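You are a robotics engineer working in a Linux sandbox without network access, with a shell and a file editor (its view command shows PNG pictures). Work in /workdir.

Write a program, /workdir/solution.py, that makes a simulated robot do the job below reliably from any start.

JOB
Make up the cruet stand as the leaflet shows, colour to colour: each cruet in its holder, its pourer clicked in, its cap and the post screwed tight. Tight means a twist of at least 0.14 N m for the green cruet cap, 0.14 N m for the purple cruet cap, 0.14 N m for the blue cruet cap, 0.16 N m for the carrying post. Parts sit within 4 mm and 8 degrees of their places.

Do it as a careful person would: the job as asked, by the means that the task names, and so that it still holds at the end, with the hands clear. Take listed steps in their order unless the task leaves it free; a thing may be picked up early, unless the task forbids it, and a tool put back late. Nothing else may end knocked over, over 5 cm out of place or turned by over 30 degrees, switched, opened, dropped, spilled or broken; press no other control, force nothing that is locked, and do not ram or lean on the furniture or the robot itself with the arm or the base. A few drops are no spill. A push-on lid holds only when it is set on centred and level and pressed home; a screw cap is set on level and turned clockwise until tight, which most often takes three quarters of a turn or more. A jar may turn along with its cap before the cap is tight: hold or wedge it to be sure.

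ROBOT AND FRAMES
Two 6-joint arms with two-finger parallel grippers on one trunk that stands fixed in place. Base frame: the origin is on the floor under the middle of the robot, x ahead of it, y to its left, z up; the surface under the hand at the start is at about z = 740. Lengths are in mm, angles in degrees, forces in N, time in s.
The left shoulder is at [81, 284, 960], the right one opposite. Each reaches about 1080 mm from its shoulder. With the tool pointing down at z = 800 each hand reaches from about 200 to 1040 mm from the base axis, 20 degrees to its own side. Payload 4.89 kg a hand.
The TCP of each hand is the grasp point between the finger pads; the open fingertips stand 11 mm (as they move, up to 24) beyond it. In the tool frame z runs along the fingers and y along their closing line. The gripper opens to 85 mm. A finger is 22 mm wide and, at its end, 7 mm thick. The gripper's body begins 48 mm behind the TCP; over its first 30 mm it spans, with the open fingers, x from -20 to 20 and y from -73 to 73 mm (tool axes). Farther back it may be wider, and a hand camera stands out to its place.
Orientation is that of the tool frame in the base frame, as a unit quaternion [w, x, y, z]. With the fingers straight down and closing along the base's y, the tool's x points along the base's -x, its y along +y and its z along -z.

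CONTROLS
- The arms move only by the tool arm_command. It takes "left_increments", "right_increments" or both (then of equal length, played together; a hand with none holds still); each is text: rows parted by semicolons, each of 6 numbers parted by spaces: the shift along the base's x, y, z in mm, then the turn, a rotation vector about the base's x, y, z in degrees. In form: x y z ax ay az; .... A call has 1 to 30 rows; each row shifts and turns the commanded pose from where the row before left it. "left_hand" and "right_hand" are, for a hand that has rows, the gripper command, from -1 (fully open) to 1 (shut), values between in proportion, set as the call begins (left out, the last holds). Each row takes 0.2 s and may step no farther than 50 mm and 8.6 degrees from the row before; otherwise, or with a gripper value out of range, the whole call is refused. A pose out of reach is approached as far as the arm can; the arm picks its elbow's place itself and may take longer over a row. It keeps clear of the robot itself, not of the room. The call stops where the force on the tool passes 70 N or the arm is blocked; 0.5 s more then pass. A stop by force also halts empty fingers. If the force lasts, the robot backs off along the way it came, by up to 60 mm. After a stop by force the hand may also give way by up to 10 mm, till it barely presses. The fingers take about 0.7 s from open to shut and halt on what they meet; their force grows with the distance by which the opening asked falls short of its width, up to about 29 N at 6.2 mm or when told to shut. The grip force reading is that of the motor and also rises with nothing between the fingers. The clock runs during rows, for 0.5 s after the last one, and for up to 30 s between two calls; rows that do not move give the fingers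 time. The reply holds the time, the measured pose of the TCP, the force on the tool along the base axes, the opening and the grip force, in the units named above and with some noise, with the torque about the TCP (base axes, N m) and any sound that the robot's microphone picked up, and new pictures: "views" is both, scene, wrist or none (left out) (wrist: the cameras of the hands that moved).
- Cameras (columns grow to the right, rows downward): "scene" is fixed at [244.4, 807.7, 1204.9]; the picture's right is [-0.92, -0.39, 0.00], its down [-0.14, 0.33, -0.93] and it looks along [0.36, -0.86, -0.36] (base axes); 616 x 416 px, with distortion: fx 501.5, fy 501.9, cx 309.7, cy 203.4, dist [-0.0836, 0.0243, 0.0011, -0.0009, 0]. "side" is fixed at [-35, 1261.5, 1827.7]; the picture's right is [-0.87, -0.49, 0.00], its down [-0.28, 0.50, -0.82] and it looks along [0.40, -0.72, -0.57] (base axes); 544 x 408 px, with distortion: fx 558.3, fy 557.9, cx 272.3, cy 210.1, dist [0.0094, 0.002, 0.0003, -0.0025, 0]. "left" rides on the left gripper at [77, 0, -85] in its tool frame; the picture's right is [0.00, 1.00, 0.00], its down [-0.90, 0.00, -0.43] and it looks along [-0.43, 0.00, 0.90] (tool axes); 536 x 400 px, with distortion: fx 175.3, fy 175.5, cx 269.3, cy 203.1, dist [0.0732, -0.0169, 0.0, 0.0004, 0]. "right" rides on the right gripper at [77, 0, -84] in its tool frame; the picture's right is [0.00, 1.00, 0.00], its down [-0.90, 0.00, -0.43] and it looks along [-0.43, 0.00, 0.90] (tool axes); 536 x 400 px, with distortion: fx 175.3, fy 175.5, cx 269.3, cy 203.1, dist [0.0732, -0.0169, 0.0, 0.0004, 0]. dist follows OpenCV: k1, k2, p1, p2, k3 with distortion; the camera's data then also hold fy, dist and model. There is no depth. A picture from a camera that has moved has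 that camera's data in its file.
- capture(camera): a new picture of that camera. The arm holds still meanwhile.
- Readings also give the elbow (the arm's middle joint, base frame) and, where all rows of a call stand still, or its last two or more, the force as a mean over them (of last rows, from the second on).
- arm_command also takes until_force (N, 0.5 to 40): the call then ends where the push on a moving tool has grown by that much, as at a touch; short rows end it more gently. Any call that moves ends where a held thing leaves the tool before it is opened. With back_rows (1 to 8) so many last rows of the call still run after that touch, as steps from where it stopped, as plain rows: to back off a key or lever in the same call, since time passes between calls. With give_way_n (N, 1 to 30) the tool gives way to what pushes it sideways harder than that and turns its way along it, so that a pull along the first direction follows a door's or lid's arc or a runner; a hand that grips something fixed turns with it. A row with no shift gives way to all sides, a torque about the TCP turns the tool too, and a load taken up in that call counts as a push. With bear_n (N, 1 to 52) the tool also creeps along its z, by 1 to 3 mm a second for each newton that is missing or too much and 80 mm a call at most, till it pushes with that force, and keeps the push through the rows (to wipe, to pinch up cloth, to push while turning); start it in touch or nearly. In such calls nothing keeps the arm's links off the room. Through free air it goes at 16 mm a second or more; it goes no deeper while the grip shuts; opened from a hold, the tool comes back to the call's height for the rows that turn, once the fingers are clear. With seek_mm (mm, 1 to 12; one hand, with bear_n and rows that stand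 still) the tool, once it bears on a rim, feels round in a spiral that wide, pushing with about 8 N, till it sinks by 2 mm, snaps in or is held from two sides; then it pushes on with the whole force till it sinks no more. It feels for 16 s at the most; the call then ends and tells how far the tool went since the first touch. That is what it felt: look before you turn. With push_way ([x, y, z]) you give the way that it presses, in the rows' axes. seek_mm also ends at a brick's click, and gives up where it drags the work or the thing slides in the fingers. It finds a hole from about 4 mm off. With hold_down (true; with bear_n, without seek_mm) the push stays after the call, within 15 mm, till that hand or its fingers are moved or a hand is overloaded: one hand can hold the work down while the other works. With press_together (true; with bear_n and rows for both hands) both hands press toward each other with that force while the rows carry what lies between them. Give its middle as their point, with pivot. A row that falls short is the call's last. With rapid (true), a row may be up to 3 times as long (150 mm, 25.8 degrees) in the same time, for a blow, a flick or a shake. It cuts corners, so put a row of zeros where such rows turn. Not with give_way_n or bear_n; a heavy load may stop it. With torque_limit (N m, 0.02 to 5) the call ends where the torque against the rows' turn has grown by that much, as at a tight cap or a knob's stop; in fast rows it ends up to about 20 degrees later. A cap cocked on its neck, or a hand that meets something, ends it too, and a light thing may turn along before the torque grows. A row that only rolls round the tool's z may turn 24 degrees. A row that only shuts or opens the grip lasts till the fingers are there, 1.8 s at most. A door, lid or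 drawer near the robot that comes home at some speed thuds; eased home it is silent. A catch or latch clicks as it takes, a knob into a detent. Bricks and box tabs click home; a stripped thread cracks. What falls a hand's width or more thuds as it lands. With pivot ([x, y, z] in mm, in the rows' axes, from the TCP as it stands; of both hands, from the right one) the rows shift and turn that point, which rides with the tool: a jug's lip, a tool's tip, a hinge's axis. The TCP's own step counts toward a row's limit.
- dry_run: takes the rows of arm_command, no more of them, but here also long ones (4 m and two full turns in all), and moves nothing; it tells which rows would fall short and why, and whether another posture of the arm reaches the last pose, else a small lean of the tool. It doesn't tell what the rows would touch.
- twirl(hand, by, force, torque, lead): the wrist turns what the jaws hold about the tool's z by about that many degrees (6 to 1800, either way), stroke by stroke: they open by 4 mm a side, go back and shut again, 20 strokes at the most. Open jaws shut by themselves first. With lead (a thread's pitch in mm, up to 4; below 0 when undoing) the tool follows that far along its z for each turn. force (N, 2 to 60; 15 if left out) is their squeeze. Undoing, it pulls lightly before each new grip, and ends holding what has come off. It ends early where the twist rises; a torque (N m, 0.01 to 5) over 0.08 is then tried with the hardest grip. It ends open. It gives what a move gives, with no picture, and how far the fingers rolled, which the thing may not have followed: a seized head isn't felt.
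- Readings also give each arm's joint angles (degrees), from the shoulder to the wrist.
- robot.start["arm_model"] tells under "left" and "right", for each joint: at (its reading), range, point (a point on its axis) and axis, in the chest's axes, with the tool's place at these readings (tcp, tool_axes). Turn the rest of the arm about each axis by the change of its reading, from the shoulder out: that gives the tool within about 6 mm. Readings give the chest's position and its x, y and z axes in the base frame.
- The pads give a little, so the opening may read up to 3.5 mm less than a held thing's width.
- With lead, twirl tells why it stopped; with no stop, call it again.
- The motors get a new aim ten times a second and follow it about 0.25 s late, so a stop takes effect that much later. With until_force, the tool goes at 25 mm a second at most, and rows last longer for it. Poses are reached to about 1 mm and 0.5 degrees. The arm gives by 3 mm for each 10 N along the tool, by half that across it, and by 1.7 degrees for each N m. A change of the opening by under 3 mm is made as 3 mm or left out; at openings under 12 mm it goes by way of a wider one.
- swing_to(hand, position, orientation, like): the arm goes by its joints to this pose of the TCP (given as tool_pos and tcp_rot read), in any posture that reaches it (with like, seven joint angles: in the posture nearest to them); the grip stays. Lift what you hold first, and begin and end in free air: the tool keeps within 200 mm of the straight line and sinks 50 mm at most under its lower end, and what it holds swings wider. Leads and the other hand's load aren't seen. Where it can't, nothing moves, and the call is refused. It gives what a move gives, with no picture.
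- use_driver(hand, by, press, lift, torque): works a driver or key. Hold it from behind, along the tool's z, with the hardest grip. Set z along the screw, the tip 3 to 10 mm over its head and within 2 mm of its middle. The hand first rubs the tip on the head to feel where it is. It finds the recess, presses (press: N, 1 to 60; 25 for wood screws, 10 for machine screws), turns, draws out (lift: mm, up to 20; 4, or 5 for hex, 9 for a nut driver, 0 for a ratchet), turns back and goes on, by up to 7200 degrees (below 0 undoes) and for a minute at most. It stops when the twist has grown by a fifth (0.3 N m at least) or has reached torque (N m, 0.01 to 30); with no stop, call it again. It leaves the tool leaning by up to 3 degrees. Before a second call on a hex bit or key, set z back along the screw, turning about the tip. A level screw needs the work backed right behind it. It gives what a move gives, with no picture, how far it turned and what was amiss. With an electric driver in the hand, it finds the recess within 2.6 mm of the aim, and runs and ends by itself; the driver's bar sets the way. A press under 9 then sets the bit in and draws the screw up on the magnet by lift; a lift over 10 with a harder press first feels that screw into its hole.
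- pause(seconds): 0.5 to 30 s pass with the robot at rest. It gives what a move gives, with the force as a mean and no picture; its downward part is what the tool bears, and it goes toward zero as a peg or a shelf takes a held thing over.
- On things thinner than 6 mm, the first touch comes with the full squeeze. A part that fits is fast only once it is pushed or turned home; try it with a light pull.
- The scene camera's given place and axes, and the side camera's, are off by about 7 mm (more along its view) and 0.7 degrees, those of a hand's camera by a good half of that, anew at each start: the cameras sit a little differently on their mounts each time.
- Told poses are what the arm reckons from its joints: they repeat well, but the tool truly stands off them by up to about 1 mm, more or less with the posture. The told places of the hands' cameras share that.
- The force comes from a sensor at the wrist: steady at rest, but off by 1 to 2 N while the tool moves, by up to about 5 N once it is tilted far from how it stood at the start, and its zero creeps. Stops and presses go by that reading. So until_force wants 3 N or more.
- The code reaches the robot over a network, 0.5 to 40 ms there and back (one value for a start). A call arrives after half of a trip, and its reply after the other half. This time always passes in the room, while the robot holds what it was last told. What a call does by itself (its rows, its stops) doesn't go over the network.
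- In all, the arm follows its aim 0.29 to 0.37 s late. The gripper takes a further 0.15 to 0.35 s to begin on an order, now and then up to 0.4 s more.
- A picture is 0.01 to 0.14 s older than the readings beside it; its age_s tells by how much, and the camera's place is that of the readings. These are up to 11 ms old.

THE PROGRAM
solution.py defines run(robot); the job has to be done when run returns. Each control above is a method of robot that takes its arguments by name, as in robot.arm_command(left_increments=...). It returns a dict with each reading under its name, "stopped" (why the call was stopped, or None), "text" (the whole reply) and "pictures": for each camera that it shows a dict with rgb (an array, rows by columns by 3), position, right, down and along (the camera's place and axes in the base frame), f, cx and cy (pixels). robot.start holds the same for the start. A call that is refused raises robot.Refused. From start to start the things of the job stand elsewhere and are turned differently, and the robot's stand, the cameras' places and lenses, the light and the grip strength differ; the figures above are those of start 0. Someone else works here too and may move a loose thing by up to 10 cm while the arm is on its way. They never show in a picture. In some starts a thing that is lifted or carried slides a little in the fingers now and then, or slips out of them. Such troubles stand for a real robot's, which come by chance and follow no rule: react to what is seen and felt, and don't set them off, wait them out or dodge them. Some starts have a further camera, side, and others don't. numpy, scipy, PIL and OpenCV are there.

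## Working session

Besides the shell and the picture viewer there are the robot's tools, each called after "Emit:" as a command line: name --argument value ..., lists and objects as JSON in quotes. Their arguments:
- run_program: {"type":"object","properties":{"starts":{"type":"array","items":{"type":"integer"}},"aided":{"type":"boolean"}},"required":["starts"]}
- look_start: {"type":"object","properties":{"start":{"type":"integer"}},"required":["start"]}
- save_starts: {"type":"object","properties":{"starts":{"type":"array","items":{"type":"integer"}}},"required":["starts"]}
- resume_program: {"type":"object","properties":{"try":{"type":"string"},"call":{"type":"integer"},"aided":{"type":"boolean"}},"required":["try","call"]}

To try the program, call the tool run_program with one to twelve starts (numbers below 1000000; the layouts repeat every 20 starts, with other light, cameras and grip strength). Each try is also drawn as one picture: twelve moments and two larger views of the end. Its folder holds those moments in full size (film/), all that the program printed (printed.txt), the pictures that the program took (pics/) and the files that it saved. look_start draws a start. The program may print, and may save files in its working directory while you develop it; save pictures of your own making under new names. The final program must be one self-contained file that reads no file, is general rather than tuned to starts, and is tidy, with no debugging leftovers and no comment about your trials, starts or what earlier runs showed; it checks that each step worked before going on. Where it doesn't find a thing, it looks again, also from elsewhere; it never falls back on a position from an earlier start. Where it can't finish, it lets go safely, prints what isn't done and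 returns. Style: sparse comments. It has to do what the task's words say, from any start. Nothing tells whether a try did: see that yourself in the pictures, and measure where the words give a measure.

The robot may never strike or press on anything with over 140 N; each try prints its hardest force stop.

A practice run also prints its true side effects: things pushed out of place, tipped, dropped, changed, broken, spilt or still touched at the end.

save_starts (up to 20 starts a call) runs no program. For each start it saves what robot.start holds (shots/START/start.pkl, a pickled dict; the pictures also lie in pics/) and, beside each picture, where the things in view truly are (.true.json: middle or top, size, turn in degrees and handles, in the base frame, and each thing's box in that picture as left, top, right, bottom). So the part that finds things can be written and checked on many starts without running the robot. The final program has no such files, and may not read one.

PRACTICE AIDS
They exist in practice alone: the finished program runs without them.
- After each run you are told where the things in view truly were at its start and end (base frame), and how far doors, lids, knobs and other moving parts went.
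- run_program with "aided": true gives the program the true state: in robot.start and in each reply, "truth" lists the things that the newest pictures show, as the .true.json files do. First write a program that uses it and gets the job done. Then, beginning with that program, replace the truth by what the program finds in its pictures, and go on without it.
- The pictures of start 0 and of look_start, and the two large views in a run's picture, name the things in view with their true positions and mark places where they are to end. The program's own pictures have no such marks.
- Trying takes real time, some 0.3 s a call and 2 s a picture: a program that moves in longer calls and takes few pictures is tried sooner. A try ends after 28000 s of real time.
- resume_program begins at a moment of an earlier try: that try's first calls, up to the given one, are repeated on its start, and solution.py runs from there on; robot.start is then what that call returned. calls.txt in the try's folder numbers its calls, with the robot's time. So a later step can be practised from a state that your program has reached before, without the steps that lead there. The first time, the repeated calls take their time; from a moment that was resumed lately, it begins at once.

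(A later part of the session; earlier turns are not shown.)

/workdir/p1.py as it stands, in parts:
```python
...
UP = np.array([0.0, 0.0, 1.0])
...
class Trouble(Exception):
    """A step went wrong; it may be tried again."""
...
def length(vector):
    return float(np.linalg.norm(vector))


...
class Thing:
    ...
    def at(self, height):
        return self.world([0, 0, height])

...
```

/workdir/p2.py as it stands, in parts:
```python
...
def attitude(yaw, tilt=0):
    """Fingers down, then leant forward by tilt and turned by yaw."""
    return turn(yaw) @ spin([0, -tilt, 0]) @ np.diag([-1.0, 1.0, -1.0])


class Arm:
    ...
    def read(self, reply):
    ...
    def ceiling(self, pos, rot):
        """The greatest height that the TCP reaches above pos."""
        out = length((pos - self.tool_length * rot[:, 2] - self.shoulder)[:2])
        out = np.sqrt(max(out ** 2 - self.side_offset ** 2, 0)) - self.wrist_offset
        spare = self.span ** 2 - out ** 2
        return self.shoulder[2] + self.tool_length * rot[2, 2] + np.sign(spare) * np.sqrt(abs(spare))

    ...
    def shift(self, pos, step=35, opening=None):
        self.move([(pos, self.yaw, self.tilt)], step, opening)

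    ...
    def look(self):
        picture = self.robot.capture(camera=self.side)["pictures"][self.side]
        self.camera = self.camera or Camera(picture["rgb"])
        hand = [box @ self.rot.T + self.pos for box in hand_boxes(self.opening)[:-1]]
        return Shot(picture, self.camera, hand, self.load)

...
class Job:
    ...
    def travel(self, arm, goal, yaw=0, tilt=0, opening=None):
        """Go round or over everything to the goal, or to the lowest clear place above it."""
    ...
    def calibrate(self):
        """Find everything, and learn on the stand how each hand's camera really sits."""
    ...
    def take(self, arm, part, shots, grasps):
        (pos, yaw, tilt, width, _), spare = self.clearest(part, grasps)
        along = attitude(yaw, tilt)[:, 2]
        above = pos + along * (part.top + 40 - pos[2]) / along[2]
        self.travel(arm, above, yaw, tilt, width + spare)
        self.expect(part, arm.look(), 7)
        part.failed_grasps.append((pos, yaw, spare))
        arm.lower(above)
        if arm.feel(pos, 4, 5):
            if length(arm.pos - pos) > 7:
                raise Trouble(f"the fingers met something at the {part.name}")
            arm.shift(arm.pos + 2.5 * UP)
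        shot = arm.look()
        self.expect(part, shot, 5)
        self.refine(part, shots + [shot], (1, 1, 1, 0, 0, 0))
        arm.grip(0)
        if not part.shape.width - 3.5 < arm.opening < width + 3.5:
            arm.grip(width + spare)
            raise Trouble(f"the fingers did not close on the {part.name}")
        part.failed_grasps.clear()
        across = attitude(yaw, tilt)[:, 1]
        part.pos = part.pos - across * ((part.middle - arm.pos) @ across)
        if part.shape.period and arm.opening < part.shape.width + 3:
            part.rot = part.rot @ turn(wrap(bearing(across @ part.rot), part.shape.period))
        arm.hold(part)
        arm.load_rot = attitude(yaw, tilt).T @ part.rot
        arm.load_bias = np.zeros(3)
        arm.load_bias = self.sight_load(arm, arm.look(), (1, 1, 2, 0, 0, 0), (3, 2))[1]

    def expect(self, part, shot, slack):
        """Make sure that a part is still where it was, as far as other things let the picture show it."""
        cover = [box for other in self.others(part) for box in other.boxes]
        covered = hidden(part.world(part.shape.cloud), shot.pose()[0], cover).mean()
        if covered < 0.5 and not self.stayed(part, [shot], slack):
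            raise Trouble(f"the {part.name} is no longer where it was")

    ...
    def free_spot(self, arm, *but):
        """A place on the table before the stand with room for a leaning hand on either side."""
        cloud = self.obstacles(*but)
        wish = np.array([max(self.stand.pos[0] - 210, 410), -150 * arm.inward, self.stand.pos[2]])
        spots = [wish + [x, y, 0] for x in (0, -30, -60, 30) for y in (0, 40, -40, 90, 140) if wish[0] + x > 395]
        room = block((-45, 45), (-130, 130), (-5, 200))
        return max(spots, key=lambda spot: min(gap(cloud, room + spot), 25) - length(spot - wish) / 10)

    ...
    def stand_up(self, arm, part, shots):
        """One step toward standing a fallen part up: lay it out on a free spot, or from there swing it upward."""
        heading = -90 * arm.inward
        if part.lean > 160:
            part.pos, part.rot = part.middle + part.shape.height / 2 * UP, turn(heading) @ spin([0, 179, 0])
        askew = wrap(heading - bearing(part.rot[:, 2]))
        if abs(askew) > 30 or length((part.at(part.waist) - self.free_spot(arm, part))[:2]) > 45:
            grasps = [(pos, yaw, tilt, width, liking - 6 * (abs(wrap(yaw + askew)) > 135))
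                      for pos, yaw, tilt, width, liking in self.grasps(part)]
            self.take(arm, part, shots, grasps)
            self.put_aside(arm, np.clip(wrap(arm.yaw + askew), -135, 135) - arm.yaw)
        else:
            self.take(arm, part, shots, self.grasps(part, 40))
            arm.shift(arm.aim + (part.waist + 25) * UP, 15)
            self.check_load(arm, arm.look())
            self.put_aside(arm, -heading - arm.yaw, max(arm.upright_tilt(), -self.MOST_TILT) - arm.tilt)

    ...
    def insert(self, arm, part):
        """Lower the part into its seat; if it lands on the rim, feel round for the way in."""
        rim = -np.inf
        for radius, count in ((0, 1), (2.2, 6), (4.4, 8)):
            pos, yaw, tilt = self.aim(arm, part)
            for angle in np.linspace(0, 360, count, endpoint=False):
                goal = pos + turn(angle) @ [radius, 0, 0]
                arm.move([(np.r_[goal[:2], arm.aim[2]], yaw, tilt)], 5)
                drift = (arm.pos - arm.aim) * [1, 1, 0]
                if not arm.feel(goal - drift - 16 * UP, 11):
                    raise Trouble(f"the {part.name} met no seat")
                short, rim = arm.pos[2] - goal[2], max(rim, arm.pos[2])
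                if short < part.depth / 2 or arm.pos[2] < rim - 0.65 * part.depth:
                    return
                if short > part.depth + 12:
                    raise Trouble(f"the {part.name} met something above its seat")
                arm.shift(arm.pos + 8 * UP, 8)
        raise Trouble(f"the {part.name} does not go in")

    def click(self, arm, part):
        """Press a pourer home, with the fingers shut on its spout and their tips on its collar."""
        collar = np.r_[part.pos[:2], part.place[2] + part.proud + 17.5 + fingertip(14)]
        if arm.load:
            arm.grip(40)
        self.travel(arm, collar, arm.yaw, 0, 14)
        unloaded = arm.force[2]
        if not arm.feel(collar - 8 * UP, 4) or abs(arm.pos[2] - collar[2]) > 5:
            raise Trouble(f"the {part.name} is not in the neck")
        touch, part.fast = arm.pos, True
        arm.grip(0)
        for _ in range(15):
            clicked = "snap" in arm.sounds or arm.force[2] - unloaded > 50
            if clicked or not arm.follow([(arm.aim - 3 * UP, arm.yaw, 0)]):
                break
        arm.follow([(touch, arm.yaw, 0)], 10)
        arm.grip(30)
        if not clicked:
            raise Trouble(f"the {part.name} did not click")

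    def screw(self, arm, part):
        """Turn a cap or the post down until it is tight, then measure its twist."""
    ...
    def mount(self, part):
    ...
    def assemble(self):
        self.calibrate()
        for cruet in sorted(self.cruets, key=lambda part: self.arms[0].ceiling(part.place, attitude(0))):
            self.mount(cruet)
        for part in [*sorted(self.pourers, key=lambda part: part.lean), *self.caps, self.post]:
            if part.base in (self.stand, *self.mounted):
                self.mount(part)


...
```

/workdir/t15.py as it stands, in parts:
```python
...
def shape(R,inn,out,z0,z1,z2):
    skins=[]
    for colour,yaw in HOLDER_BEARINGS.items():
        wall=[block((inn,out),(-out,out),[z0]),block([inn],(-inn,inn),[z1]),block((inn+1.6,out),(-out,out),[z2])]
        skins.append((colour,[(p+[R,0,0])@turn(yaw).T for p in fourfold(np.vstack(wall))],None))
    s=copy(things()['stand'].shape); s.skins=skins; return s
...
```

```bash
cd /workdir && cat p1.py
```

```text
"""Make up the cruet stand: cruets into their holders, pourers clicked in, caps and post screwed tight.

Lengths are in mm and angles in degrees. Every part is found by fitting its shape to the hand cameras' pictures.
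"""
from copy import copy
from dataclasses import dataclass
from itertools import cycle, islice, product

import cv2
import numpy as np
from scipy.spatial.transform import Rotation

TABLE = 740.0
UP = np.array([0.0, 0.0, 1.0])
HOLDER_BEARINGS = {"blue": 0, "green": 120, "purple": 240}
HOLDER_RADIUS, STAND_DECK = 58.0, 16.0
CONTENTS = {"blue": "amber", "green": "dark", "purple": "dark"}

# Hue, its tolerance, and the ranges of saturation and of brightness, with the table top taken as white.
TINTS = {
    "blue": (218, 26, (0.25, 2), (0.12, 9)),
    "green": (130, 52, (0.27, 2), (0.12, 9)),
    "purple": (290, 44, (0.27, 2), (0.12, 9)),
    "amber": (38, 8, (0.42, 2), (0.35, 9)),
    "orange": (25, 8, (0.40, 2), (0.45, 9)),
    "cream": (40, 14, (0.14, 0.40), (0.55, 9)),
    "red": (10, 12, (0.36, 2), (0.04, 0.75)),
    "dark": (0, 360, (-1, 2), (-1, 0.52)),
    "white": (0, 360, (-1, 0.24), (0.40, 9)),
}


class Trouble(Exception):
    """A step went wrong; it may be tried again."""


# ---------------------------------------------------------------- geometry

def spin(vector):
    return Rotation.from_rotvec(np.asarray(vector, float), degrees=True).as_matrix()


def turn(yaw):
    return spin([0, 0, yaw])


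def wrap(angle, period=360):
    return (angle + period / 2) % period - period / 2


def bearing(vector):
    return float(np.degrees(np.arctan2(vector[1], vector[0])))


def length(vector):
    return float(np.linalg.norm(vector))


def ramp(value, width):
    return np.clip(value / width + 0.5, 0, 1)


def block(xs, ys, zs):
    """All combinations of the coordinates; with two of each, the corners of a box."""
    return np.array([(x, y, z) for x in xs for y in ys for z in zs], float)


def pillar(half, bottom, top):
    return block((-half, half), (-half, half), (bottom, top))


def lathe(*rings, count=24):
    a = np.linspace(0, 2 * np.pi, count, endpoint=False)
    return np.vstack([np.c_[r * np.cos(a), r * np.sin(a), np.full(count, z)] for r, z in rings])


def fourfold(points):
    return [points @ turn(yaw).T for yaw in (0, 90, 180, 270)]


def box_frames(boxes):
    """First corners, axes and sizes of boxes."""
    boxes = np.reshape(boxes, (-1, 8, 3))
    edges = boxes[:, [4, 2, 1]] - boxes[:, :1]
    sizes = np.linalg.norm(edges, axis=2, keepdims=True)
    return boxes[:, 0, :, None], edges / sizes, sizes


def hidden(points, eye, boxes, margin=1.5):
    """Which points have one of the boxes between them and the eye."""
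    corners, axes, sizes = box_frames(boxes)
    start, way = axes @ (eye[:, None] - corners), axes @ (points - eye).T + 1e-9
    a, b = (-margin - start) / way, (sizes + margin - start) / way
    enter, leave = np.minimum(a, b).max(1), np.maximum(a, b).min(1)
    return ((enter < leave) & (enter < 1) & (leave > 0)).any(0)


def gap(points, boxes):
    """The least distance from the points to the boxes, below zero inside."""
    corners, axes, sizes = box_frames(boxes)
    out = np.abs(axes @ (np.transpose(points) - corners) - sizes / 2) - sizes / 2
    return (np.linalg.norm(out.clip(0), axis=1) + out.max(1).clip(None, 0)).min(initial=np.inf)


# ---------------------------------------------------------------- the parts

@dataclass
class Shape:
    """A part in its own frame: origin under its middle, z up along its axis."""
    height: float
    width: float
    skins: list  # tint, convex pieces, the way they face
    probes: list  # tint, points, weight: a coarse template for the search
    boxes: list
    period: float = 0  # turn after which it looks the same; 0 if round
    leans: tuple = ()  # the leans at which it rests when it has fallen over
    blind: tuple = ()  # its own boxes that cover its skins
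    fallen_skins: list = None  # other skins, and another template, for when it lies with its x axis down
    fallen_probes: list = None

    def __post_init__(self):
        clouds = []
        for box in self.boxes:
            counts = np.ceil(box_frames(box)[2].ravel() / 7).astype(int) + 1
            grid = block(*(np.linspace(0, 1, n) for n in counts))
            points = box[0] + grid[(grid % 1 == 0).any(1)] @ (box[[4, 2, 1]] - box[0])
            if self.period != 90 and np.allclose(box.mean(0)[:2], 0):
                points[:, :2] *= np.minimum(1, box[7, 0] / np.hypot(points[:, :1], points[:, 1:2]).clip(1))
            clouds.append(points)
        self.cloud = np.vstack(clouds)
        self.loose, self.stubby = bool(self.leans), self.height < 1.5 * self.width


def stand_shape():
    skins, probes, boxes = [], [], [pillar(100, 0, STAND_DECK), pillar(4, STAND_DECK, 36)]
    for colour, yaw in HOLDER_BEARINGS.items():
        def around(points):
            return [(p + [HOLDER_RADIUS, 0, 0]) @ turn(yaw).T for p in fourfold(points)]
        wall = [block((23.6, 27.1), (-27.1, 27.1), [15.2]), block([23.6], (-23.6, 23.6), [33]),
                block((25.4, 27.1), (-27.1, 27.1), [35.7])]
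        skins.append((colour, around(np.vstack(wall)), None))
        probes += [(colour, np.vstack(around(block([25], (-18, 0, 18), [28]))), 1.2),
                   (colour, np.vstack(around(block([42], (-18, 18), [28]))), -0.9)]
        boxes += around(block((23.6, 27), (-27, 27), (STAND_DECK, 36)))
    return Shape(36, 200, skins, probes, boxes, period=360)


def cruet_shape(colour):
    def on_faces(half, bottom, top):
        return fourfold(block([22.6], (-half, half), (bottom, top)))

    def on_upper_face(ys, zs):
        return block([-22], ys, zs)
    contents, top = CONTENTS[colour], np.vstack(fourfold(block([21.9], (-19.2, 19.2), (81, 83))))
    ways, neck = fourfold(np.array([1.0, 0, 0])), pillar(12.5, 90, 113)
    body, shoulder = np.vstack([top, top * [1, 1, 0]]), lathe((20, 83), (13, 93))
    skins = [(contents, [top, shoulder], UP)]
    skins += [("white", [middle], way) for middle, way in zip(on_faces(16, 39.8, 64.2), ways)]
    probes = [(contents, np.vstack(fourfold(block([18], (-17, 0), [82]))), 1.0),
              (contents, np.vstack(fourfold(block([29], (-15, 15), [82]))), -1.0)]
    fallen_probes = [(contents, on_upper_face((-14, 0, 14), (5, 15, 26, 78)), 1.0),
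                     (contents, on_upper_face((-12, 12), (-8, 44, 60)), -1.0)]
    if contents == "dark":
        bands = zip(on_faces(17.6, 32.3, 39.8), on_faces(17.6, 64.2, 72))
        skins += [(colour, pair, way) for pair, way in zip(bands, ways)]
        probes += [(colour, np.vstack(fourfold(block([22.6], (-12, 0, 12), (36, 68)))), 4.0)]
        fallen_probes += [(colour, on_upper_face((-12, 0, 12), (36, 68)), 1.5)]
    else:  # against amber the label's thin bands blur to grey
        skins += [(colour + " white", [label], way) for label, way in zip(on_faces(17.6, 32.3, 72), ways)]
    return Shape(113, 45, skins, probes, [pillar(22.5, 0, 83), neck], period=90, leans=(90,), blind=(neck,),
                 fallen_skins=[(contents, [body, shoulder], None), *skins[1:]], fallen_probes=fallen_probes)


def round_shape(tint, pieces, core, shell, bare=(), leans=(90,)):
    solids = [lathe(*rings) for rings in pieces]
    boxes = [pillar(s[:, 0].max(), s[:, 2].min(), s[:, 2].max()) for s in solids] + list(bare)
    probes = [(tint, lathe(*core, count=6), 1.0), (tint, lathe(*shell, count=8), -1.0)]
    corners = np.vstack(boxes)
    height, width = corners[:, 2].max(), 2 * corners[:, 0].max()
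    return Shape(height, width, [(tint, solids, None)], probes, boxes, leans=leans)


def pourer_shape(colour):
    pieces = [((6.4, 0), (7.9, 2), (7.9, 9)), ((11.4, 9), (11.4, 17.2)), ((5.2, 17.2), (2.5, 29))]
    return round_shape(colour, pieces, core=((4, 3), (8, 13), (1, 23)), shell=((13, 0), (16, 13), (9, 26)),
                       leans=(90, 64, 128))


def cap_shape(colour):
    return round_shape(colour, [((17, 0), (17, 39), (16, 40))], core=((12, 6), (12, 34)), shell=((24, 6), (24, 34)))


def post_shape():
    knob = ((10.5, 151), (15.5, 156), (15.5, 185), (11.5, 189))
    shape = round_shape("red", [knob], core=((10, 158), (10, 182)), shell=((23, 158), (23, 182)),
                        bare=(pillar(9.5, 0, 25), pillar(4, 25, 150)))
    shape.fallen_probes = [*shape.probes, ("edge", block([0], [0], range(50, 140, 10)), 0.5)]
    return shape


def tray_shape(tint, height):
    sides = (0, height - 2)
    outer = np.vstack(fourfold(block([109], (-100, 100), sides)) + fourfold(block([106], [106], sides)))
    probes = [(tint, np.vstack(fourfold(block([100], (-90, -30, 30, 90), [8]))), 1.0),
              (tint, np.vstack(fourfold(block([122], (-90, -30, 30, 90), [height - 6]))), -1.0)]
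    rims = fourfold(block((106, 110), (-110, 110), (0, height)))
    return Shape(height, 220, [(tint, [outer], None)], probes, rims, period=90)


class Thing:
    def __init__(self, name, shape):
        self.name, self.shape = name, shape
        self.pos, self.rot = None, np.eye(3)

    def world(self, points):
        return np.asarray(points, float) @ self.rot.T + self.pos

    def at(self, height):
        return self.world([0, 0, height])

    @property
    def boxes(self):
        return [self.world(box) for box in self.shape.boxes]

    @property
    def middle(self):
        return self.at(self.shape.height / 2)

    @property
    def top(self):
        return self.world(self.shape.cloud)[:, 2].max()

    @property
    def bottom(self):
        return self.world(self.shape.cloud)[:, 2].min()

    @property
    def lean(self):
        return float(np.degrees(np.arccos(np.clip(self.rot[2, 2], -1, 1))))


def fingertip(opening):
    """How far the fingertips stand beyond the TCP."""
    return np.sqrt(57 ** 2 - (opening / 2 - 5.4) ** 2) - 32.7


def hand_boxes(opening):
    """The fingers, gripper, camera and wrist, in the tool frame."""
    tip, half = fingertip(opening), opening / 2
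    finger = [block((-11, 11), (half, half + 8), (tip - 22, tip)),
              block((-12, 12), (half, half + 18), (tip - 40, tip - 22)),
              block((-19, 19), (max(half - 12, 0), 56 + half * 0.42), (-90, tip - 40))]
    return finger + [box * [1, -1, 1] for box in finger] + [
        block((-20, 20), (-40, 40), (-80, -48)), block((-40, 40), (-45, 45), (-290, -78)),
        block((-57, -30), (-18, 18), (-120, -79)), block((62, 99), (-14, 14), (-115, -81))]


# ---------------------------------------------------------------- seeing

class Camera:
    """What is learnt about a hand camera: its white, and how it sits off its told place."""

    def __init__(self, rgb):
        self.white = np.median(rgb[20:150, 130:400].reshape(-1, 3), 0).astype(np.float32)
        self.error = np.zeros(6)


class Shot:
    def __init__(self, picture, camera, hand, load=None):
        self.camera, self.hand, self.load = camera, hand, load.boxes if load else []
        self.image = picture["rgb"].astype(np.float32) / camera.white
        self.hsv = cv2.cvtColor(cv2.GaussianBlur(self.image, (0, 0), 0.8), cv2.COLOR_RGB2HSV)
        self.focal = np.array([picture["f"], picture.get("fy", picture["f"])])
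        self.centre = np.array([picture["cx"], picture["cy"]])
        self.dist = picture.get("dist", [0] * 5)
        u, _, vt = np.linalg.svd(np.array([picture["right"], picture["down"], picture["along"]], float).T)
        self.told = np.array(picture["position"], float), u @ vt
        contrast = cv2.morphologyEx(self.hsv[..., 2], cv2.MORPH_GRADIENT, np.ones((7, 7)))
        self.tints = {"edge": ramp(contrast - 0.2, 0.2)}

    def pose(self):
        (eye, axes), error = self.told, self.camera.error
        return eye + axes @ error[:3], axes @ spin(error[3:])

    def plane(self, points):
        eye, axes = self.pose()
        local = (points - eye) @ axes
        return (local[:, :2] / local[:, 2:].clip(1)).clip(-1.6, 1.6)

    def project(self, points):
        x, y = self.plane(points).T
        k1, k2, p1, p2, k3 = self.dist
        r = np.minimum(x * x + y * y, 3.4)
        gain = 1 + r * (k1 + r * (k2 + r * k3))
        return np.c_[x * gain + 2 * p1 * x * y + p2 * (r + 2 * x * x),
                     y * gain + 2 * p2 * x * y + p1 * (r + 2 * y * y)] * self.focal + self.centre

    def shows(self, points, boxes=()):
        pixels = self.project(points)
        inside = ((pixels > 6) & (pixels < np.array(self.image.shape[1::-1]) - 7)).all(1)
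        return inside & ~hidden(points, self.pose()[0], [*self.hand, *self.load, *boxes])

    def tint(self, names):
        """How much each pixel shows one of the named tints."""
        if names not in self.tints:
            h, s, v = self.hsv.transpose(2, 0, 1)
            shares = [ramp(spread - np.abs(wrap(h - hue)), spread / 2) * ramp(np.minimum(s - pale, vivid - s), 0.16)
                      * ramp(v - dim, 0.08) * ramp(bright - v, 0.25)
                      for hue, spread, (pale, vivid), (dim, bright) in map(TINTS.get, names.split())]
            self.tints[names] = np.minimum(sum(shares), 1).astype(np.float32)
        return self.tints[names]

    def outline(self, pieces):
        """Points on the joint silhouette of convex pieces, and its outward normals in the picture."""
        hulls = []
        for piece in pieces:
            flat = self.plane(piece) * self.focal
            ring = cv2.convexHull(flat.astype(np.float32), returnPoints=False).ravel()
            sides = np.roll(flat[ring], -1, 0) - flat[ring]
            lengths = np.linalg.norm(sides, axis=1) + 1e-9
            hulls.append((piece[ring], flat[ring], sides, lengths, sides[:, ::-1] * [1, -1] / lengths[:, None]))
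        points, normals = [], []
        for hull in hulls:
            corners, flat, sides, lengths, outward = hull
            starts = np.r_[0, np.cumsum(lengths)]
            along = np.arange(1, starts[-1], max(2, starts[-1] / 150))
            i = np.searchsorted(starts, along) - 1
            share = ((along - starts[i]) / lengths[i])[:, None]
            free = np.ones(len(i), bool)
            for other in hulls:
                for step in (0.3, 2.0) if other is not hull else ():
                    beside = flat[i] + sides[i] * share + step * outward[i]
                    free &= (beside @ other[4].T - (other[4] * other[1]).sum(1)).max(1) > 0
            points.append((corners[i] + (np.roll(corners, -1, 0)[i] - corners[i]) * share)[free])
            normals.append(outward[i][free])
        return np.vstack(points), np.vstack(normals)

    def edges(self, tint, pixels, normals, reach):
        """How far along each normal the tint ends, and whether it does so within reach."""
        steps = np.arange(-reach - 2, reach + 2.01, 0.5)
        line = (pixels[:, None] + normals[:, None] * steps[:, None]).astype(np.float32)
        colours = cv2.remap(self.image, line, None, cv2.INTER_CUBIC)
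        tinted = cv2.remap(self.tint(tint), line, None, cv2.INTER_LINEAR)
        slope = np.linalg.norm(colours[:, 6:-2] - colours[:, 2:-6], axis=2)
        drop = ((tinted[:, :-8] + tinted[:, 1:-7]) / 2 - tinted[:, 8:]).clip(0)
        rows, best = np.arange(len(pixels)), np.argmax(slope * drop, 1)
        found = drop[rows, best] > 0.25
        for climb in (True, True, False):
            best = best.clip(1, slope.shape[1] - 2)
            a, b, c = near = [slope[rows, best + i] for i in (-1, 0, 1)]
            best = best + (np.argmax(near, 0) - 1) * climb
        return steps[4:-4][best] + np.clip((a - c) / np.minimum(a - 2 * b + c, -1e-6), -2, 2) / 4, found


def match(things, shots, others, reach):
    """Outline points of the things with the edges found near them, and the number of points in view."""
    matches, in_view = [], 0
    for shot in shots:
        eye = shot.pose()[0]
        for thing in things:
            cover = [box for other in [*others, *things] if other is not thing for box in other.boxes]
            cover += [thing.world(box) for box in thing.shape.blind]
            for tint, pieces, way in thing.lean > 45 and thing.shape.fallen_skins or thing.shape.skins:
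                pieces = [thing.world(piece) for piece in pieces]
                sight = eye - pieces[0].mean(0)
                if way is not None and sight @ thing.rot @ way < 0.3 * length(sight):
                    continue
                points, normals = shot.outline(pieces)
                seen = shot.shows(points, [box for box in cover if box[:, 2].max() > points[:, 2].min(initial=0)])
                if seen.any():
                    points, normals = points[seen], normals[seen]
                    pixels = shot.project(points)
                    offsets, found = shot.edges(tint, pixels, normals, reach)
                    targets = (pixels * normals).sum(1) + offsets
                    matches.append((shot, points[found], normals[found], targets[found]))
                    in_view += len(points)
    return matches, in_view


def fit(things, shots, others, give, reaches=(5, 3, 2), axes=np.eye(3), camera=None):
    """Move the things, as one body, onto their edges; returns the share of their outline that agrees.

    give holds the likely shift along and turn about the axes. A given camera's error is fitted as well.
    """
    pivot, homes = things[0].middle, [(thing.pos, thing.rot) for thing in things]
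    scale = np.r_[give, [4, 4, 4, 0.5, 0.5, 0.5] if camera else []].astype(float)
    first_error = camera.error if camera else None

    def apply(x):
        shift, rot = axes @ (x * scale)[:3], spin(axes @ (x * scale)[3:6])
        if camera:
            camera.error = first_error + (x * scale)[6:]
        return rot, pivot + shift - rot @ pivot

    def misses(x):
        rot, shift = apply(x)
        return np.concatenate([(shot.project(points @ rot.T + shift) * normals).sum(1) - targets
                               for shot, points, normals, targets in matches])

    x, quality = np.zeros(len(scale)), 0.0
    for reach in reaches:
        rot, shift = apply(x)
        matches, in_view = match(things, shots, others, reach)
        if sum(len(m[1]) for m in matches) < 12:
            return 0.0
        matches = [(shot, (points - shift) @ rot, normals, targets) for shot, points, normals, targets in matches]
        miss = misses(x)
        slopes = np.array([(misses(x + d) - miss) / 0.01 if s else 0 * miss
                           for s, d in zip(scale, np.eye(len(x)) * 0.01)]).T
        step = np.zeros(len(x))
        for spread in reach * np.array([1, 0.5, 0.3, 0.2, 0.2, 0.2]):
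            weighted = slopes.T / (1 + ((miss + slopes @ step) / spread) ** 2)
            step = -np.linalg.solve(weighted @ slopes + np.eye(len(x)), weighted @ miss + x)
        x = x + step
        quality = np.exp(-misses(x) ** 2 / 1.5).sum() / in_view
        rot, shift = apply(x)
        for thing, (pos, home_rot) in zip(things, homes):
            thing.pos, thing.rot = rot @ pos + shift, rot @ home_rot
    return float(quality)


class Template:
    """Scores a shape's coarse template at every cell of a patch of the table, over several pictures."""

    def __init__(self, shots, centre, span, step):
        self.shots, self.step, self.pad = shots, step, int(160 / step)
        self.xs, self.ys = (np.arange(c - s - 160, c + s + 160, step) for c, s in zip(centre, span))
        self.views, self.layers = {}, {}

    def layer(self, tint, z):
        """How much the pictures show the tint at each cell, at this height."""
        xs, ys = self.xs[::3], self.ys[::3]

        def fine(values):
            return cv2.warpAffine(values.reshape(len(xs), len(ys), -1).astype(np.float32), 3 * np.eye(2, 3),
                                  (len(self.ys), len(self.xs)), borderMode=cv2.BORDER_REPLICATE)
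        if z not in self.views:
            points = np.stack(np.meshgrid(xs, ys, [z], indexing="ij"), -1).reshape(-1, 3)
            self.views[z] = [(shot, shot.project(points), shot.shows(points)) for shot in self.shots]
        if (tint, z) not in self.layers:
            total = sum(cv2.remap(shot.tint(tint), fine(pixels), None, cv2.INTER_LINEAR) * fine(seen)
                        for shot, pixels, seen in self.views[z])
            self.layers[tint, z] = total / fine(sum(seen for _, _, seen in self.views[z]).clip(2))
        return self.layers[tint, z]

    def score(self, shape, rot, level):
        sums = {}
        for tint, points, weight in rot[2, 2] < 0.7 and shape.fallen_probes or shape.probes:
            for x, y, z in (points - shape.height / 2 * UP) @ rot.T:
                i, j = self.pad + round(x / self.step), self.pad + round(y / self.step)
                patch = self.layer(tint, 4 * round((level + z) / 4))[i:i - 2 * self.pad, j:j - 2 * self.pad]
                sums[tint] = sums.get(tint, 0) + weight / len(points) * patch
        return np.min(list(sums.values()), 0)

    def guesses(self, shape, leans, lift):
        """For each peak, best first: its score, the shape's middle there and its likely attitudes."""
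        if leans[0]:
            yaws, doubts = range(0, 360, 15 if shape.stubby else 5), range(0, 360, 60 if shape.stubby else 180)
        else:
            yaws = np.arange(0, shape.period or 1, 10 if shape.loose else 5)
            doubts = (0, 30, 60) if shape.loose and shape.period else (0,)
        level = TABLE + lift - ((shape.cloud - shape.height / 2 * UP) @ spin([0, leans[0], 0])[2]).min()
        scores = np.array([self.score(shape, turn(yaw) @ spin([0, leans[0], 0]), level) for yaw in yaws])
        best, clear = scores.max(0), round(20 / self.step)
        while best.max() > 0.12:
            i, j = np.unravel_index(best.argmax(), best.shape)
            yaw = yaws[scores[:, i, j].argmax()]
            yield (best[i, j], np.array([self.xs[i + self.pad], self.ys[j + self.pad], level]),
                   [turn(yaw + doubt) @ spin([0, lean, 0]) for doubt in doubts for lean in leans])
            best[max(i - clear, 0):i + clear + 1, max(j - clear, 0):j + clear + 1] = 0


def search(thing, template, others, thorough=False):
    """The quality of the thing's likeliest pose, and a copy of it there. A thorough search tries every lean."""
    shape, found = thing.shape, [(0.0, thing)]
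    cover = [box for other in others for box in other.boxes]
    taken = [box for other in others if other.shape.loose and shape.loose for box in other.boxes]

    def examine(guess, weight, askew=False):
        head = guess.at(0.8 * shape.height)[None]
        shots = sorted(template.shots, key=lambda shot: (not shot.shows(head)[0], length(shot.pose()[0] - head)))[:4]
        fallen, square = guess.lean > 10, bool(shape.period)
        tipping = 8 * (askew and fallen)
        give = 6, 6, 4 * shape.loose, 2 * tipping * square, tipping, 25 * (fallen or square)
        reaches = (8, 5, 3, 2) if askew else (5, 3, 2)
        quality = fit([guess], shots, others, give, reaches, turn(bearing(guess.rot[:, 2])))
        doubt = 0.04 * (abs(wrap(guess.lean, 90)) > 5)
        if askew:
            doubt = 0.07 + np.mean([hidden(guess.world(shape.cloud), shot.pose()[0], cover, 0) for shot in shots]) / 2
        if guess.bottom > TABLE - 6:
            found.append((weight * quality - doubt, guess))

    def scan(leans, lift, askew=False):
        peaks = (peak for peak in template.guesses(shape, leans, lift) if gap([peak[1]], taken) > 3)
        for score, middle, rots in islice(peaks, 1 + shape.stubby if askew else 3):
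            for rot, roll in product(rots, (0, 30, 60) if askew and shape.period else (0,)):
                guess = copy(thing)
                guess.pos, guess.rot = middle - rot[:, 2] * shape.height / 2, rot @ turn(roll)
                examine(guess, min(1, score / 0.35), askew)

    lifts = [2, STAND_DECK, 34]
    if thing.pos is not None:
        examine(copy(thing), 1)
        lifts += [thing.bottom - TABLE] * int(thing.bottom > TABLE + 50)
    scan((0,), 2 * shape.loose)
    if shape.loose:
        scan(shape.leans, 2)
    if thorough and max(quality for quality, _ in found) < 0.75:
        for lean, lift in product(range(0, 140, 22), lifts):
            scan((lean,), lift, askew=True)
    return max(found, key=lambda pair: pair[0])


def mouth_up(cap, shots):
    """Above zero if the pictures show the dark mouth where the cap's top should be, or no mouth at its foot."""
    evidence = 0.0
    for shot in shots:
        for height, way in ((0, -1), (cap.shape.height, 1)):
            sight, rings = shot.pose()[0] - cap.at(height), cap.world(lathe((9, height), (14.5, height)))
            if way * sight @ cap.rot[:, 2] > 0.4 * length(sight) and shot.shows(rings).all():
                columns, rows = shot.project(rings).round().astype(int).T
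                inside, rim = np.median(shot.hsv[rows, columns, 2].reshape(2, -1), 1)
                evidence += way * (0.85 - inside / rim)
    return evidence
```

```bash
cd /workdir && cat dbg.py; cat v/miss.py; cat v/inj2.py; cat t36.py; ls runs | tail -20
```

```text
# ======== development hooks
import pickle as _pk, time as _tm, traceback as _tb, os as _os
np.set_printoptions(precision=1, suppress=True, linewidth=200)
_T = {}; _N = [0]; _S = dict(t=0, job=None, save=SAVE if 'SAVE' in globals() else False)
_NAMES = {'blue cruet': 'vinegar cruet', 'green cruet': 'light soy cruet', 'purple cruet': 'dark soy cruet', 'stand': 'cruet stand', 'post': 'carrying post'}
def _tn(n): return _NAMES.get(n, n.replace(' cap', ' cruet cap'))
_LOG = open('log.txt', 'w'); _CALLS = open('calls.pkl', 'wb')
def _p(*a):
    print('%6.1f' % _S['t'], *a, file=_LOG, flush=True)
def _err(t):
    r = _T.get(_tn(t.name))
    if r is None or t.pos is None: return '?'
    return '%s tilt %d/%d' % (t.middle - r['centre'], t.lean, r['tilt'])
class _Rob:
    def __init__(s, r): s._r = r; s.start = r.start; s.Refused = r.Refused; s.n = 0
    def __getattr__(s, k):
        f = getattr(s._r, k)
        def g(**a):
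            rep = f(**a); s.n += 1; _S['t'] = rep.get('time_s', _S['t']); _S['n'] = s.n
            for t in rep.get('truth') or []:
                o = _T.get(t['name']); held = [_tn(x.load.name) for x in _S['job'].arms if x.load]
                if o and t['name'] not in held and (length(np.subtract(o['centre'], t['centre'])) > 4 or abs(o['tilt'] - t['tilt']) > 3): _p('   TRUTH', t['name'], o['centre'], '->', t['centre'], t['tilt'])
                _T[t['name']] = t
            for l in rep['text'].splitlines():
                if l.startswith('heard'): _p('   ', l)
            if rep.get('stopped') and 'as much as was asked' not in rep['stopped']: _p('    stopped:', rep['stopped'][:150])
            if k != 'capture': _pk.dump((s.n, k, a, {x: y for x, y in rep.items() if x not in ('pictures', 'truth', 'text')}, {x.side: (x.aim, x.yaw, x.tilt) for x in _S['job'].arms}), _CALLS); _CALLS.flush()
            if k == 'capture': _S['pic'] = dict(rep['pictures'][a['camera']], truth=rep.get('truth'))
            return rep
        return g
def _wrap(cls, name, after=None, before=None):
    f = getattr(cls, name)
    def g(self, *a, **k):
        if before: before(self, *a, **k)
        r = f(self, *a, **k)
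        if after: after(r, self, *a, **k)
        return r
    setattr(cls, name, g)
def _look(shot, arm):
    _N[0] += 1; shot.n = _N[0]
    if _S['save']:
        d = _S['pic']; d['hand'] = (arm.pos, arm.rot, float(arm.opening)); d['cam'] = (arm.camera.white, arm.camera.error); d['side'] = arm.side
        d['world'] = {t.name: (t.pos, t.rot) for t in [_S['job'].stand, *_S['job'].parts, *_S['job'].trays]}; d['load'] = arm.load and arm.load.name
        d['rgb'] = cv2.imencode('.png', d['rgb'])[1]; _pk.dump(d, open('s%03d.pkl' % _N[0], 'wb'))
_wrap(Arm, 'look', _look)
_fit0, _search0 = fit, search
def fit(things, shots, others, give, *a, **k):
    m0, r0 = things[0].middle, things[0].rot; q = _fit0(things, shots, others, give, *a, **k)
    if not _S.get('in'):
        ax = k.get('axes', np.eye(3))
        _p('      fit%s' % ('-held' if 'axes' in k else ''), things[0].name, [s.n for s in shots], 'q %.2f' % q, 'moved', (things[0].middle - m0) @ ax, 'rot', Rotation.from_matrix(things[0].rot @ r0.T).as_rotvec(degrees=True) @ ax, 'err', _err(things[0]))
    return q
def search(thing, template, others, thorough=False):
    _S['in'] = 1; t0 = _tm.process_time(); r = _search0(thing, template, others, thorough); _S['in'] = 0
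    _p('    search', thing.name, [s.n for s in template.shots], 'q %.2f' % r[0], 'err', _err(r[1]), 'cpu %.1f' % (_tm.process_time() - t0))
    return r
_mouth0 = mouth_up
def mouth_up(cap, shots):
    r = _mouth0(cap, shots); _p('    mouth', cap.name, '%.2f' % r); return r
_wrap(Job, 'mount', before=lambda j, p: _p('MOUNT', p.name, 'call', _S.get('n')))
_wrap(Job, 'take', lambda r, j, a, p, *_: _p('  took', p.name, a.side, 'yaw %.0f tilt %.0f w %.1f' % (a.yaw, a.tilt, a.opening), 'load', a.load_pos, 'call', _S['n']))
def report(t): _p('TROUBLE', t, 'call', _S['n']); print(t)
_wrap(Job, 'twist', lambda r, j, a, p: _p('  twist %.2f' % r, a.pos))
_wrap(Job, 'aim', lambda r, j, a, p: _p('  aim', r[0], 'yaw %.0f tilt %.0f' % r[1:], 'load err', _err(p), 'base err', _err(p.base)))
_wrap(Job, 'click', lambda r, j, a, p: _p('  clicked at %.0f N' % _S.pop('fmax', 0)), lambda *a: _S.pop('fmax', 0))
_wrap(Arm, 'feel', lambda r, a, pos, f, *_: (r or f < 8) and _p('  feel', r, 'at', a.pos, 'from goal', a.pos - pos, 'F', a.force))
_wrap(Arm, 'twirl', lambda r, a, **k: _p('  twirl', a.pos, 'yaw %.0f' % a.yaw, r))
_wrap(Arm, 'read', lambda r, a, rep: _S.update(fmax=max(_S.get('fmax', 0), length(a.force))))
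_wrap(Arm, 'follow', lambda r, a, poses, *x, **k: r and length(a.pos - a.aim) > 2.5 and length(a.force) < 6 and _p('    off', a.pos - a.aim, 'at', a.pos))
_wrap(Job, '__init__', lambda r, j, rob: _S.update(job=j))
_run0 = run
def run(robot):
    try: _run0(_Rob(robot))
    finally: _p('END cpu %.0f' % _tm.process_time())

# ======== wrong load estimates
_aim1 = Job.aim; _ERR = {}
def _aim2(self, arm, part):
    pos, yaw, tilt = _aim1(self, arm, part)
    if part.name not in _ERR:
        k = len(_ERR); g = np.random.default_rng(k + int(abs(self.stand.pos[1]) * 10))
        xy = turn(g.uniform(0, 360)) @ [3.2, 0, 0]; z = -0.65 * part.depth * UP
        _ERR[part.name] = [z, xy, xy + z][k % 3]; _p('ERR', part.name, _ERR[part.name])
    return pos + _ERR[part.name], yaw, tilt
Job.aim = _aim2
_wrap(Job, 'insert', lambda r, j, a, p: _p('  IN', p.name, 'true centre', _T.get(_tn(p.name), {}).get('centre'), 'hand', a.pos), None)
_wrap(Job, 'free_hands', before=lambda j: _ERR.update({k: np.zeros(3) for k in _ERR}))

# ======== drop injection
_RNG = [None]; _DROP = {}
_play0 = Arm.play
def _play(self, rows, opening=None, **o):
    n = self.load and self.load.name
    if n in _DROP and not o and opening is None and len(rows) > 2:
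        share = _DROP[n]
        lateral = np.abs(np.array(rows)[:, :2]).sum() > 40
        if lateral or share < 0.12:
            del _DROP[n]; k = int(share * len(rows)) if lateral else 0
            _p('DROP', n, 'at row', k, 'of', len(rows))
            part = self.load
            if k > 0: _play0(self, rows[:k])
            rest = list(rows[k:k + 3]); w = float(self.opening); self.load = None
            _play0(self, rest, w + 10); self.accept(); self.load = part
            return _play0(self, [np.zeros(6)], 0)
    return _play0(self, rows, opening, **o)
Arm.play = _play
def _seed(robot): _RNG[0] = np.random.default_rng(int(abs(sum(robot.start['left_tool_pos']) * 1000 + sum(robot.start['right_tool_pos']) * 10 + robot.start['pictures']['left']['rgb'].astype(int).sum())))
_run1 = run
def run(robot):
    _seed(robot); g = _RNG[0]
    C = ['blue', 'green', 'purple']
    for k in g.choice(4, 2, replace=False):
        _DROP[[str(g.choice(C)) + ' cruet', str(g.choice(C)) + ' pourer', str(g.choice(C)) + ' cap', 'post'][k]] = g.uniform(0.6, 0.97)
    _run1(robot)
import pickle,sys,numpy as np
np.set_printoptions(precision=1,suppress=True,linewidth=200)
d,a,b=sys.argv[1],int(sys.argv[2]),int(sys.argv[3]); f=open(f'runs/{d}/calls.pkl','rb')
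try:
    while True:
        n,k,A,r,aims=pickle.load(f)
        if a<=n<=b:
            s='right' if 'right_increments' in A or A.get('hand')=='right' else 'left'
            print(n,k,'%.1f'%r['time_s'],len(A.get(s+'_increments','').split(';')),A.get(s+'_hand'),np.array(r[s+'_tool_pos']),'w',r[s+'_gripper_width'],'gf',r[s+'_grip_force'],'F',np.array(r[s+'_force']),(r.get('stopped') or '')[:70])
except EOFError: pass
025_start414
025_start415
025_start416
025_start417
025_start418
026_start512
026_start513
026_start514
026_start515
026_start516
026_start517
026_start518
026_start519
026_start526
026_start529
027_start515
028_start540
028_start543
028_start547
028_start555
```

```bash
cd /workdir && cp p2.py p2_028.py && python - <<'EOF'
s = open('p2.py').read()

def rep(a, b):
    global s
    assert s.count(a) == 1, (s.count(a), a)
    s = s.replace(a, b)

rep("""        self.travel(arm, above, yaw, tilt, width + spare)
        self.expect(part, arm.look(), 7)
        part.failed_grasps.append((pos, yaw, spare))
""", """        part.failed_grasps.append((pos, yaw, spare))
        self.travel(arm, above, yaw, tilt, width + spare)
        self.expect(part, arm.look(), 7)
""")
rep("""        if abs(askew) > 30 or length((part.at(part.waist) - self.free_spot(arm, part))[:2]) > 45:
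""", """        astray = length((part.at(part.waist) - self.free_spot(arm, part))[:2])
        if abs(askew) > 30 or astray > 45 or part.failed_grasps:
""")
rep("""((0, 1), (2.2, 6), (4.4, 8)):""", """((0, 1), (2.2, 6), (4.4, 8), (0, 1)):""")
rep("""                arm.shift(arm.pos + 8 * UP, 8)
""", """                arm.shift(arm.pos + (part.depth + 2) * UP, 8)
""")
rep("""            raise Trouble(f"the {part.name} did not click")
""", """            raise Trouble(f"the {part.name} did not click")
        part.base.grip = part.seat[2] + part.shape.height - 42  # keeps the palm off the spout from now on
""")
rep("""        self.calibrate()
        for cruet in sorted(self.cruets, key=lambda part: self.arms[0].ceiling(part.place, attitude(0))):
            self.mount(cruet)
        for part in [*sorted(self.pourers, key=lambda part: part.lean), *self.caps, self.post]:
            if part.base in (self.stand, *self.mounted):
                self.mount(part)
""", """        \"\"\"Cruets, pourers, caps, post; a cruet that is left without its cap is gone over again from the holder up.\"\"\"
        self.calibrate()
        order = [*sorted(self.cruets, key=lambda part: self.arms[0].ceiling(part.place, attitude(0))),
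                 *sorted(self.pourers, key=lambda part: part.lean), *self.caps]
        for _ in range(2):
            due = [part for cap in self.caps if cap not in self.mounted for part in (cap, cap.base, cap.base.base)]
            self.mounted = [part for part in self.mounted if part not in due]
            for part in order:
                if part in due and part.base in (self.stand, *self.mounted):
                    self.mount(part)
        self.mount(self.post)
""")
open('p2.py', 'w').write(s)
EOF
diff p2_028.py p2.py; awk 'length > 120' p2.py; sed -n 255,271p p2.py; grep -n "TROUBLE\|ERR\|MOUNT\|TRUTH" runs/028_start555/log.txt | head -70
```

```text
456a457
>         part.failed_grasps.append((pos, yaw, spare))
459d459
<         part.failed_grasps.append((pos, yaw, spare))
550c550,551
<         if abs(askew) > 30 or length((part.at(part.waist) - self.free_spot(arm, part))[:2]) > 45:
---
>         astray = length((part.at(part.waist) - self.free_spot(arm, part))[:2])
>         if abs(askew) > 30 or astray > 45 or part.failed_grasps:
602c603
<         for radius, count in ((0, 1), (2.2, 6), (4.4, 8)):
---
>         for radius, count in ((0, 1), (2.2, 6), (4.4, 8), (0, 1)):
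615c616
<                 arm.shift(arm.pos + 8 * UP, 8)
---
>                 arm.shift(arm.pos + (part.depth + 2) * UP, 8)
636a638
>         part.base.grip = part.seat[2] + part.shape.height - 42  # keeps the palm off the spout from now on
718a721
>         """Cruets, pourers, caps, post; a cruet that is left without its cap is gone over again from the holder up."""
720,724c723,731
<         for cruet in sorted(self.cruets, key=lambda part: self.arms[0].ceiling(part.place, attitude(0))):
<             self.mount(cruet)
<         for part in [*sorted(self.pourers, key=lambda part: part.lean), *self.caps, self.post]:
<             if part.base in (self.stand, *self.mounted):
<                 self.mount(part)
---
>         order = [*sorted(self.cruets, key=lambda part: self.arms[0].ceiling(part.place, attitude(0))),
>                  *sorted(self.pourers, key=lambda part: part.lean), *self.caps]
>         for _ in range(2):
>             due = [part for cap in self.caps if cap not in self.mounted for part in (cap, cap.base, cap.base.base)]
>             self.mounted = [part for part in self.mounted if part not in due]
>             for part in order:
>                 if part in due and part.base in (self.stand, *self.mounted):
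>                     self.mount(part)
>         self.mount(self.post)
        if way[-1, 2] > max(goal[2], lowest) + 3:
            arm.lower(np.r_[goal[:2], max(goal[2], lowest)])

    def park(self, arm):
        spot = np.array([430, -380 * arm.inward, TABLE + 310])
        if length(arm.pos - spot) > 20:
            self.travel(arm, spot)

    def arm_for(self, part):
        """The arm that best reaches both the part and its seat; the other one is sent aside."""
        def ease(arm):
            reach = min(arm.ceiling(part.middle, attitude(0)), arm.ceiling(part.place, attitude(0)) + 100, TABLE + 340)
            return reach - arm.inward * part.middle[1] / 20
        worse, better = sorted(self.arms, key=ease)
        self.park(worse)
        return better

28:  80.5 MOUNT blue cruet call 40
45: 108.0 ERR blue cruet [ -0.   -0.  -12.3]
57: 138.2 MOUNT purple cruet call 77
74: 160.1 ERR purple cruet [-3.   1.1  0. ]
78: 173.6 MOUNT green cruet call 101
92: 193.0 ERR green cruet [  3.2   0.1 -12.3]
100: 205.2 TROUBLE the green cruet met something above its seat call 124
119: 263.8 MOUNT green pourer call 159
138: 303.3 ERR green pourer [-0.  -0.  -5.9]
155: 354.5 MOUNT purple pourer call 219
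156: 362.3    TRUTH purple pourer [556.0, -261.0, 758.0] -> [604.0, -222.0, 758.0] 0
157: 364.1    TRUTH purple pourer [604.0, -221.0, 758.0] -> [618.0, -210.0, 758.0] 0
176: 400.3 ERR purple pourer [-1.7  2.7  0. ]
193: 453.0 MOUNT blue pourer call 283
232: 540.6 ERR blue pourer [ 1.4  2.9 -5.9]
249: 591.5 MOUNT blue cap call 377
266: 614.5 ERR blue cap [ -0.   -0.  -11.1]
276: 640.2    TRUTH vinegar cruet [639.0, 4.0, 813.0] -> [638.0, 4.0, 819.0] 1
277: 640.2    TRUTH blue pourer [639.0, 5.0, 875.0] -> [638.0, 5.0, 881.0] 1
278: 643.2    TRUTH vinegar cruet [638.0, 4.0, 820.0] -> [638.0, 4.0, 813.0] 0
279: 643.2    TRUTH blue pourer [638.0, 5.0, 882.0] -> [638.0, 4.0, 875.0] 0
281: 644.5    TRUTH vinegar cruet [638.0, 4.0, 813.0] -> [638.0, 3.0, 820.0] 1
282: 644.5    TRUTH blue pourer [638.0, 4.0, 875.0] -> [637.0, 4.0, 883.0] 1
283: 647.4    TRUTH vinegar cruet [638.0, 2.0, 821.0] -> [638.0, 2.0, 813.0] 0
284: 647.4    TRUTH blue pourer [638.0, 3.0, 883.0] -> [638.0, 2.0, 875.0] 0
286: 648.7    TRUTH vinegar cruet [638.0, 2.0, 813.0] -> [638.0, 2.0, 820.0] 1
287: 648.7    TRUTH blue pourer [638.0, 2.0, 875.0] -> [638.0, 3.0, 883.0] 1
288: 651.6    TRUTH vinegar cruet [639.0, 2.0, 821.0] -> [640.0, 2.0, 813.0] 0
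289: 651.6    TRUTH blue pourer [639.0, 2.0, 883.0] -> [640.0, 2.0, 875.0] 0
291: 652.9    TRUTH vinegar cruet [640.0, 2.0, 813.0] -> [640.0, 1.0, 820.0] 0
292: 652.9    TRUTH blue pourer [640.0, 2.0, 875.0] -> [640.0, 1.0, 883.0] 0
293: 654.2    TRUTH vinegar cruet [640.0, 1.0, 820.0] -> [640.0, 1.0, 868.0] 0
294: 654.2    TRUTH blue pourer [640.0, 1.0, 883.0] -> [640.0, 1.0, 930.0] 0
300: 656.5    TRUTH blue pourer [639.0, 3.0, 930.0] -> [643.0, 3.0, 931.0] 1
301: 660.3    TRUTH vinegar cruet [643.0, 3.0, 868.0] -> [644.0, 2.0, 832.0] 1
302: 660.3    TRUTH blue pourer [643.0, 3.0, 931.0] -> [643.0, 3.0, 895.0] 1
304: 660.3 TROUBLE the blue cap met something above its seat call 422
305: 661.9    TRUTH vinegar cruet [644.0, 2.0, 832.0] -> [643.0, 4.0, 862.0] 0
306: 661.9    TRUTH blue pourer [643.0, 3.0, 895.0] -> [642.0, 4.0, 924.0] 0
307: 663.2    TRUTH vinegar cruet [643.0, 4.0, 862.0] -> [643.0, 4.0, 868.0] 0
308: 663.2    TRUTH blue pourer [642.0, 4.0, 924.0] -> [643.0, 4.0, 930.0] 0
309: 668.3    TRUTH dark soy cruet [552.0, -46.0, 812.0] -> [543.0, -44.0, 816.0] 12
310: 668.3    TRUTH vinegar cruet [643.0, 4.0, 868.0] -> [617.0, -58.0, 812.0] 0
311: 668.3    TRUTH purple pourer [552.0, -46.0, 875.0] -> [530.0, -39.0, 877.0] 12
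312: 668.3    TRUTH blue pourer [643.0, 4.0, 930.0] -> [617.0, -58.0, 875.0] 0
315: 673.8    TRUTH blue cruet cap [410.0, -150.0, 764.0] -> [420.0, -150.0, 760.0] 0
348: 734.3 TROUBLE the blue cap could not be brought over its seat call 469
384: 816.3 TROUBLE the blue cap could not be brought over its seat call 518
421: 901.4 TROUBLE the blue cap could not be brought over its seat call 569
458: 985.9 TROUBLE the blue cap could not be brought over its seat call 620
492:1067.1 TROUBLE the blue cap could not be brought over its seat call 669
525:1147.9 TROUBLE the blue cap could not be brought over its seat call 718
559:1229.2 TROUBLE the blue cap could not be brought over its seat call 767
594:1310.7 TROUBLE the blue cap could not be brought over its seat call 816
627:1393.0 TROUBLE the blue cap could not be brought over its seat call 865
660:1474.9 TROUBLE the blue cap could not be brought over its seat call 914
693:1556.3 TROUBLE the blue cap could not be brought over its seat call 963
696:1570.8 MOUNT green cap call 969
728:1623.5 TROUBLE the green cap could not be brought over its seat call 1008
762:1697.5 TROUBLE the green cap could not be brought over its seat call 1057
780:1750.3 ERR green cap [-3.2  0.3  0. ]
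783:1788.6    TRUTH dark soy cruet [543.0, -44.0, 816.0] -> [552.0, -48.0, 812.0] 0
784:1788.6    TRUTH purple pourer [532.0, -38.0, 877.0] -> [552.0, -48.0, 875.0] 0
790:1844.2 MOUNT purple cap call 1106
805:1868.7 ERR purple cap [ -3.2  -0.  -11.1]
819:1970.9 MOUNT post call 1147
834:2010.9 ERR post [-0.  -0.  -9.8]
```

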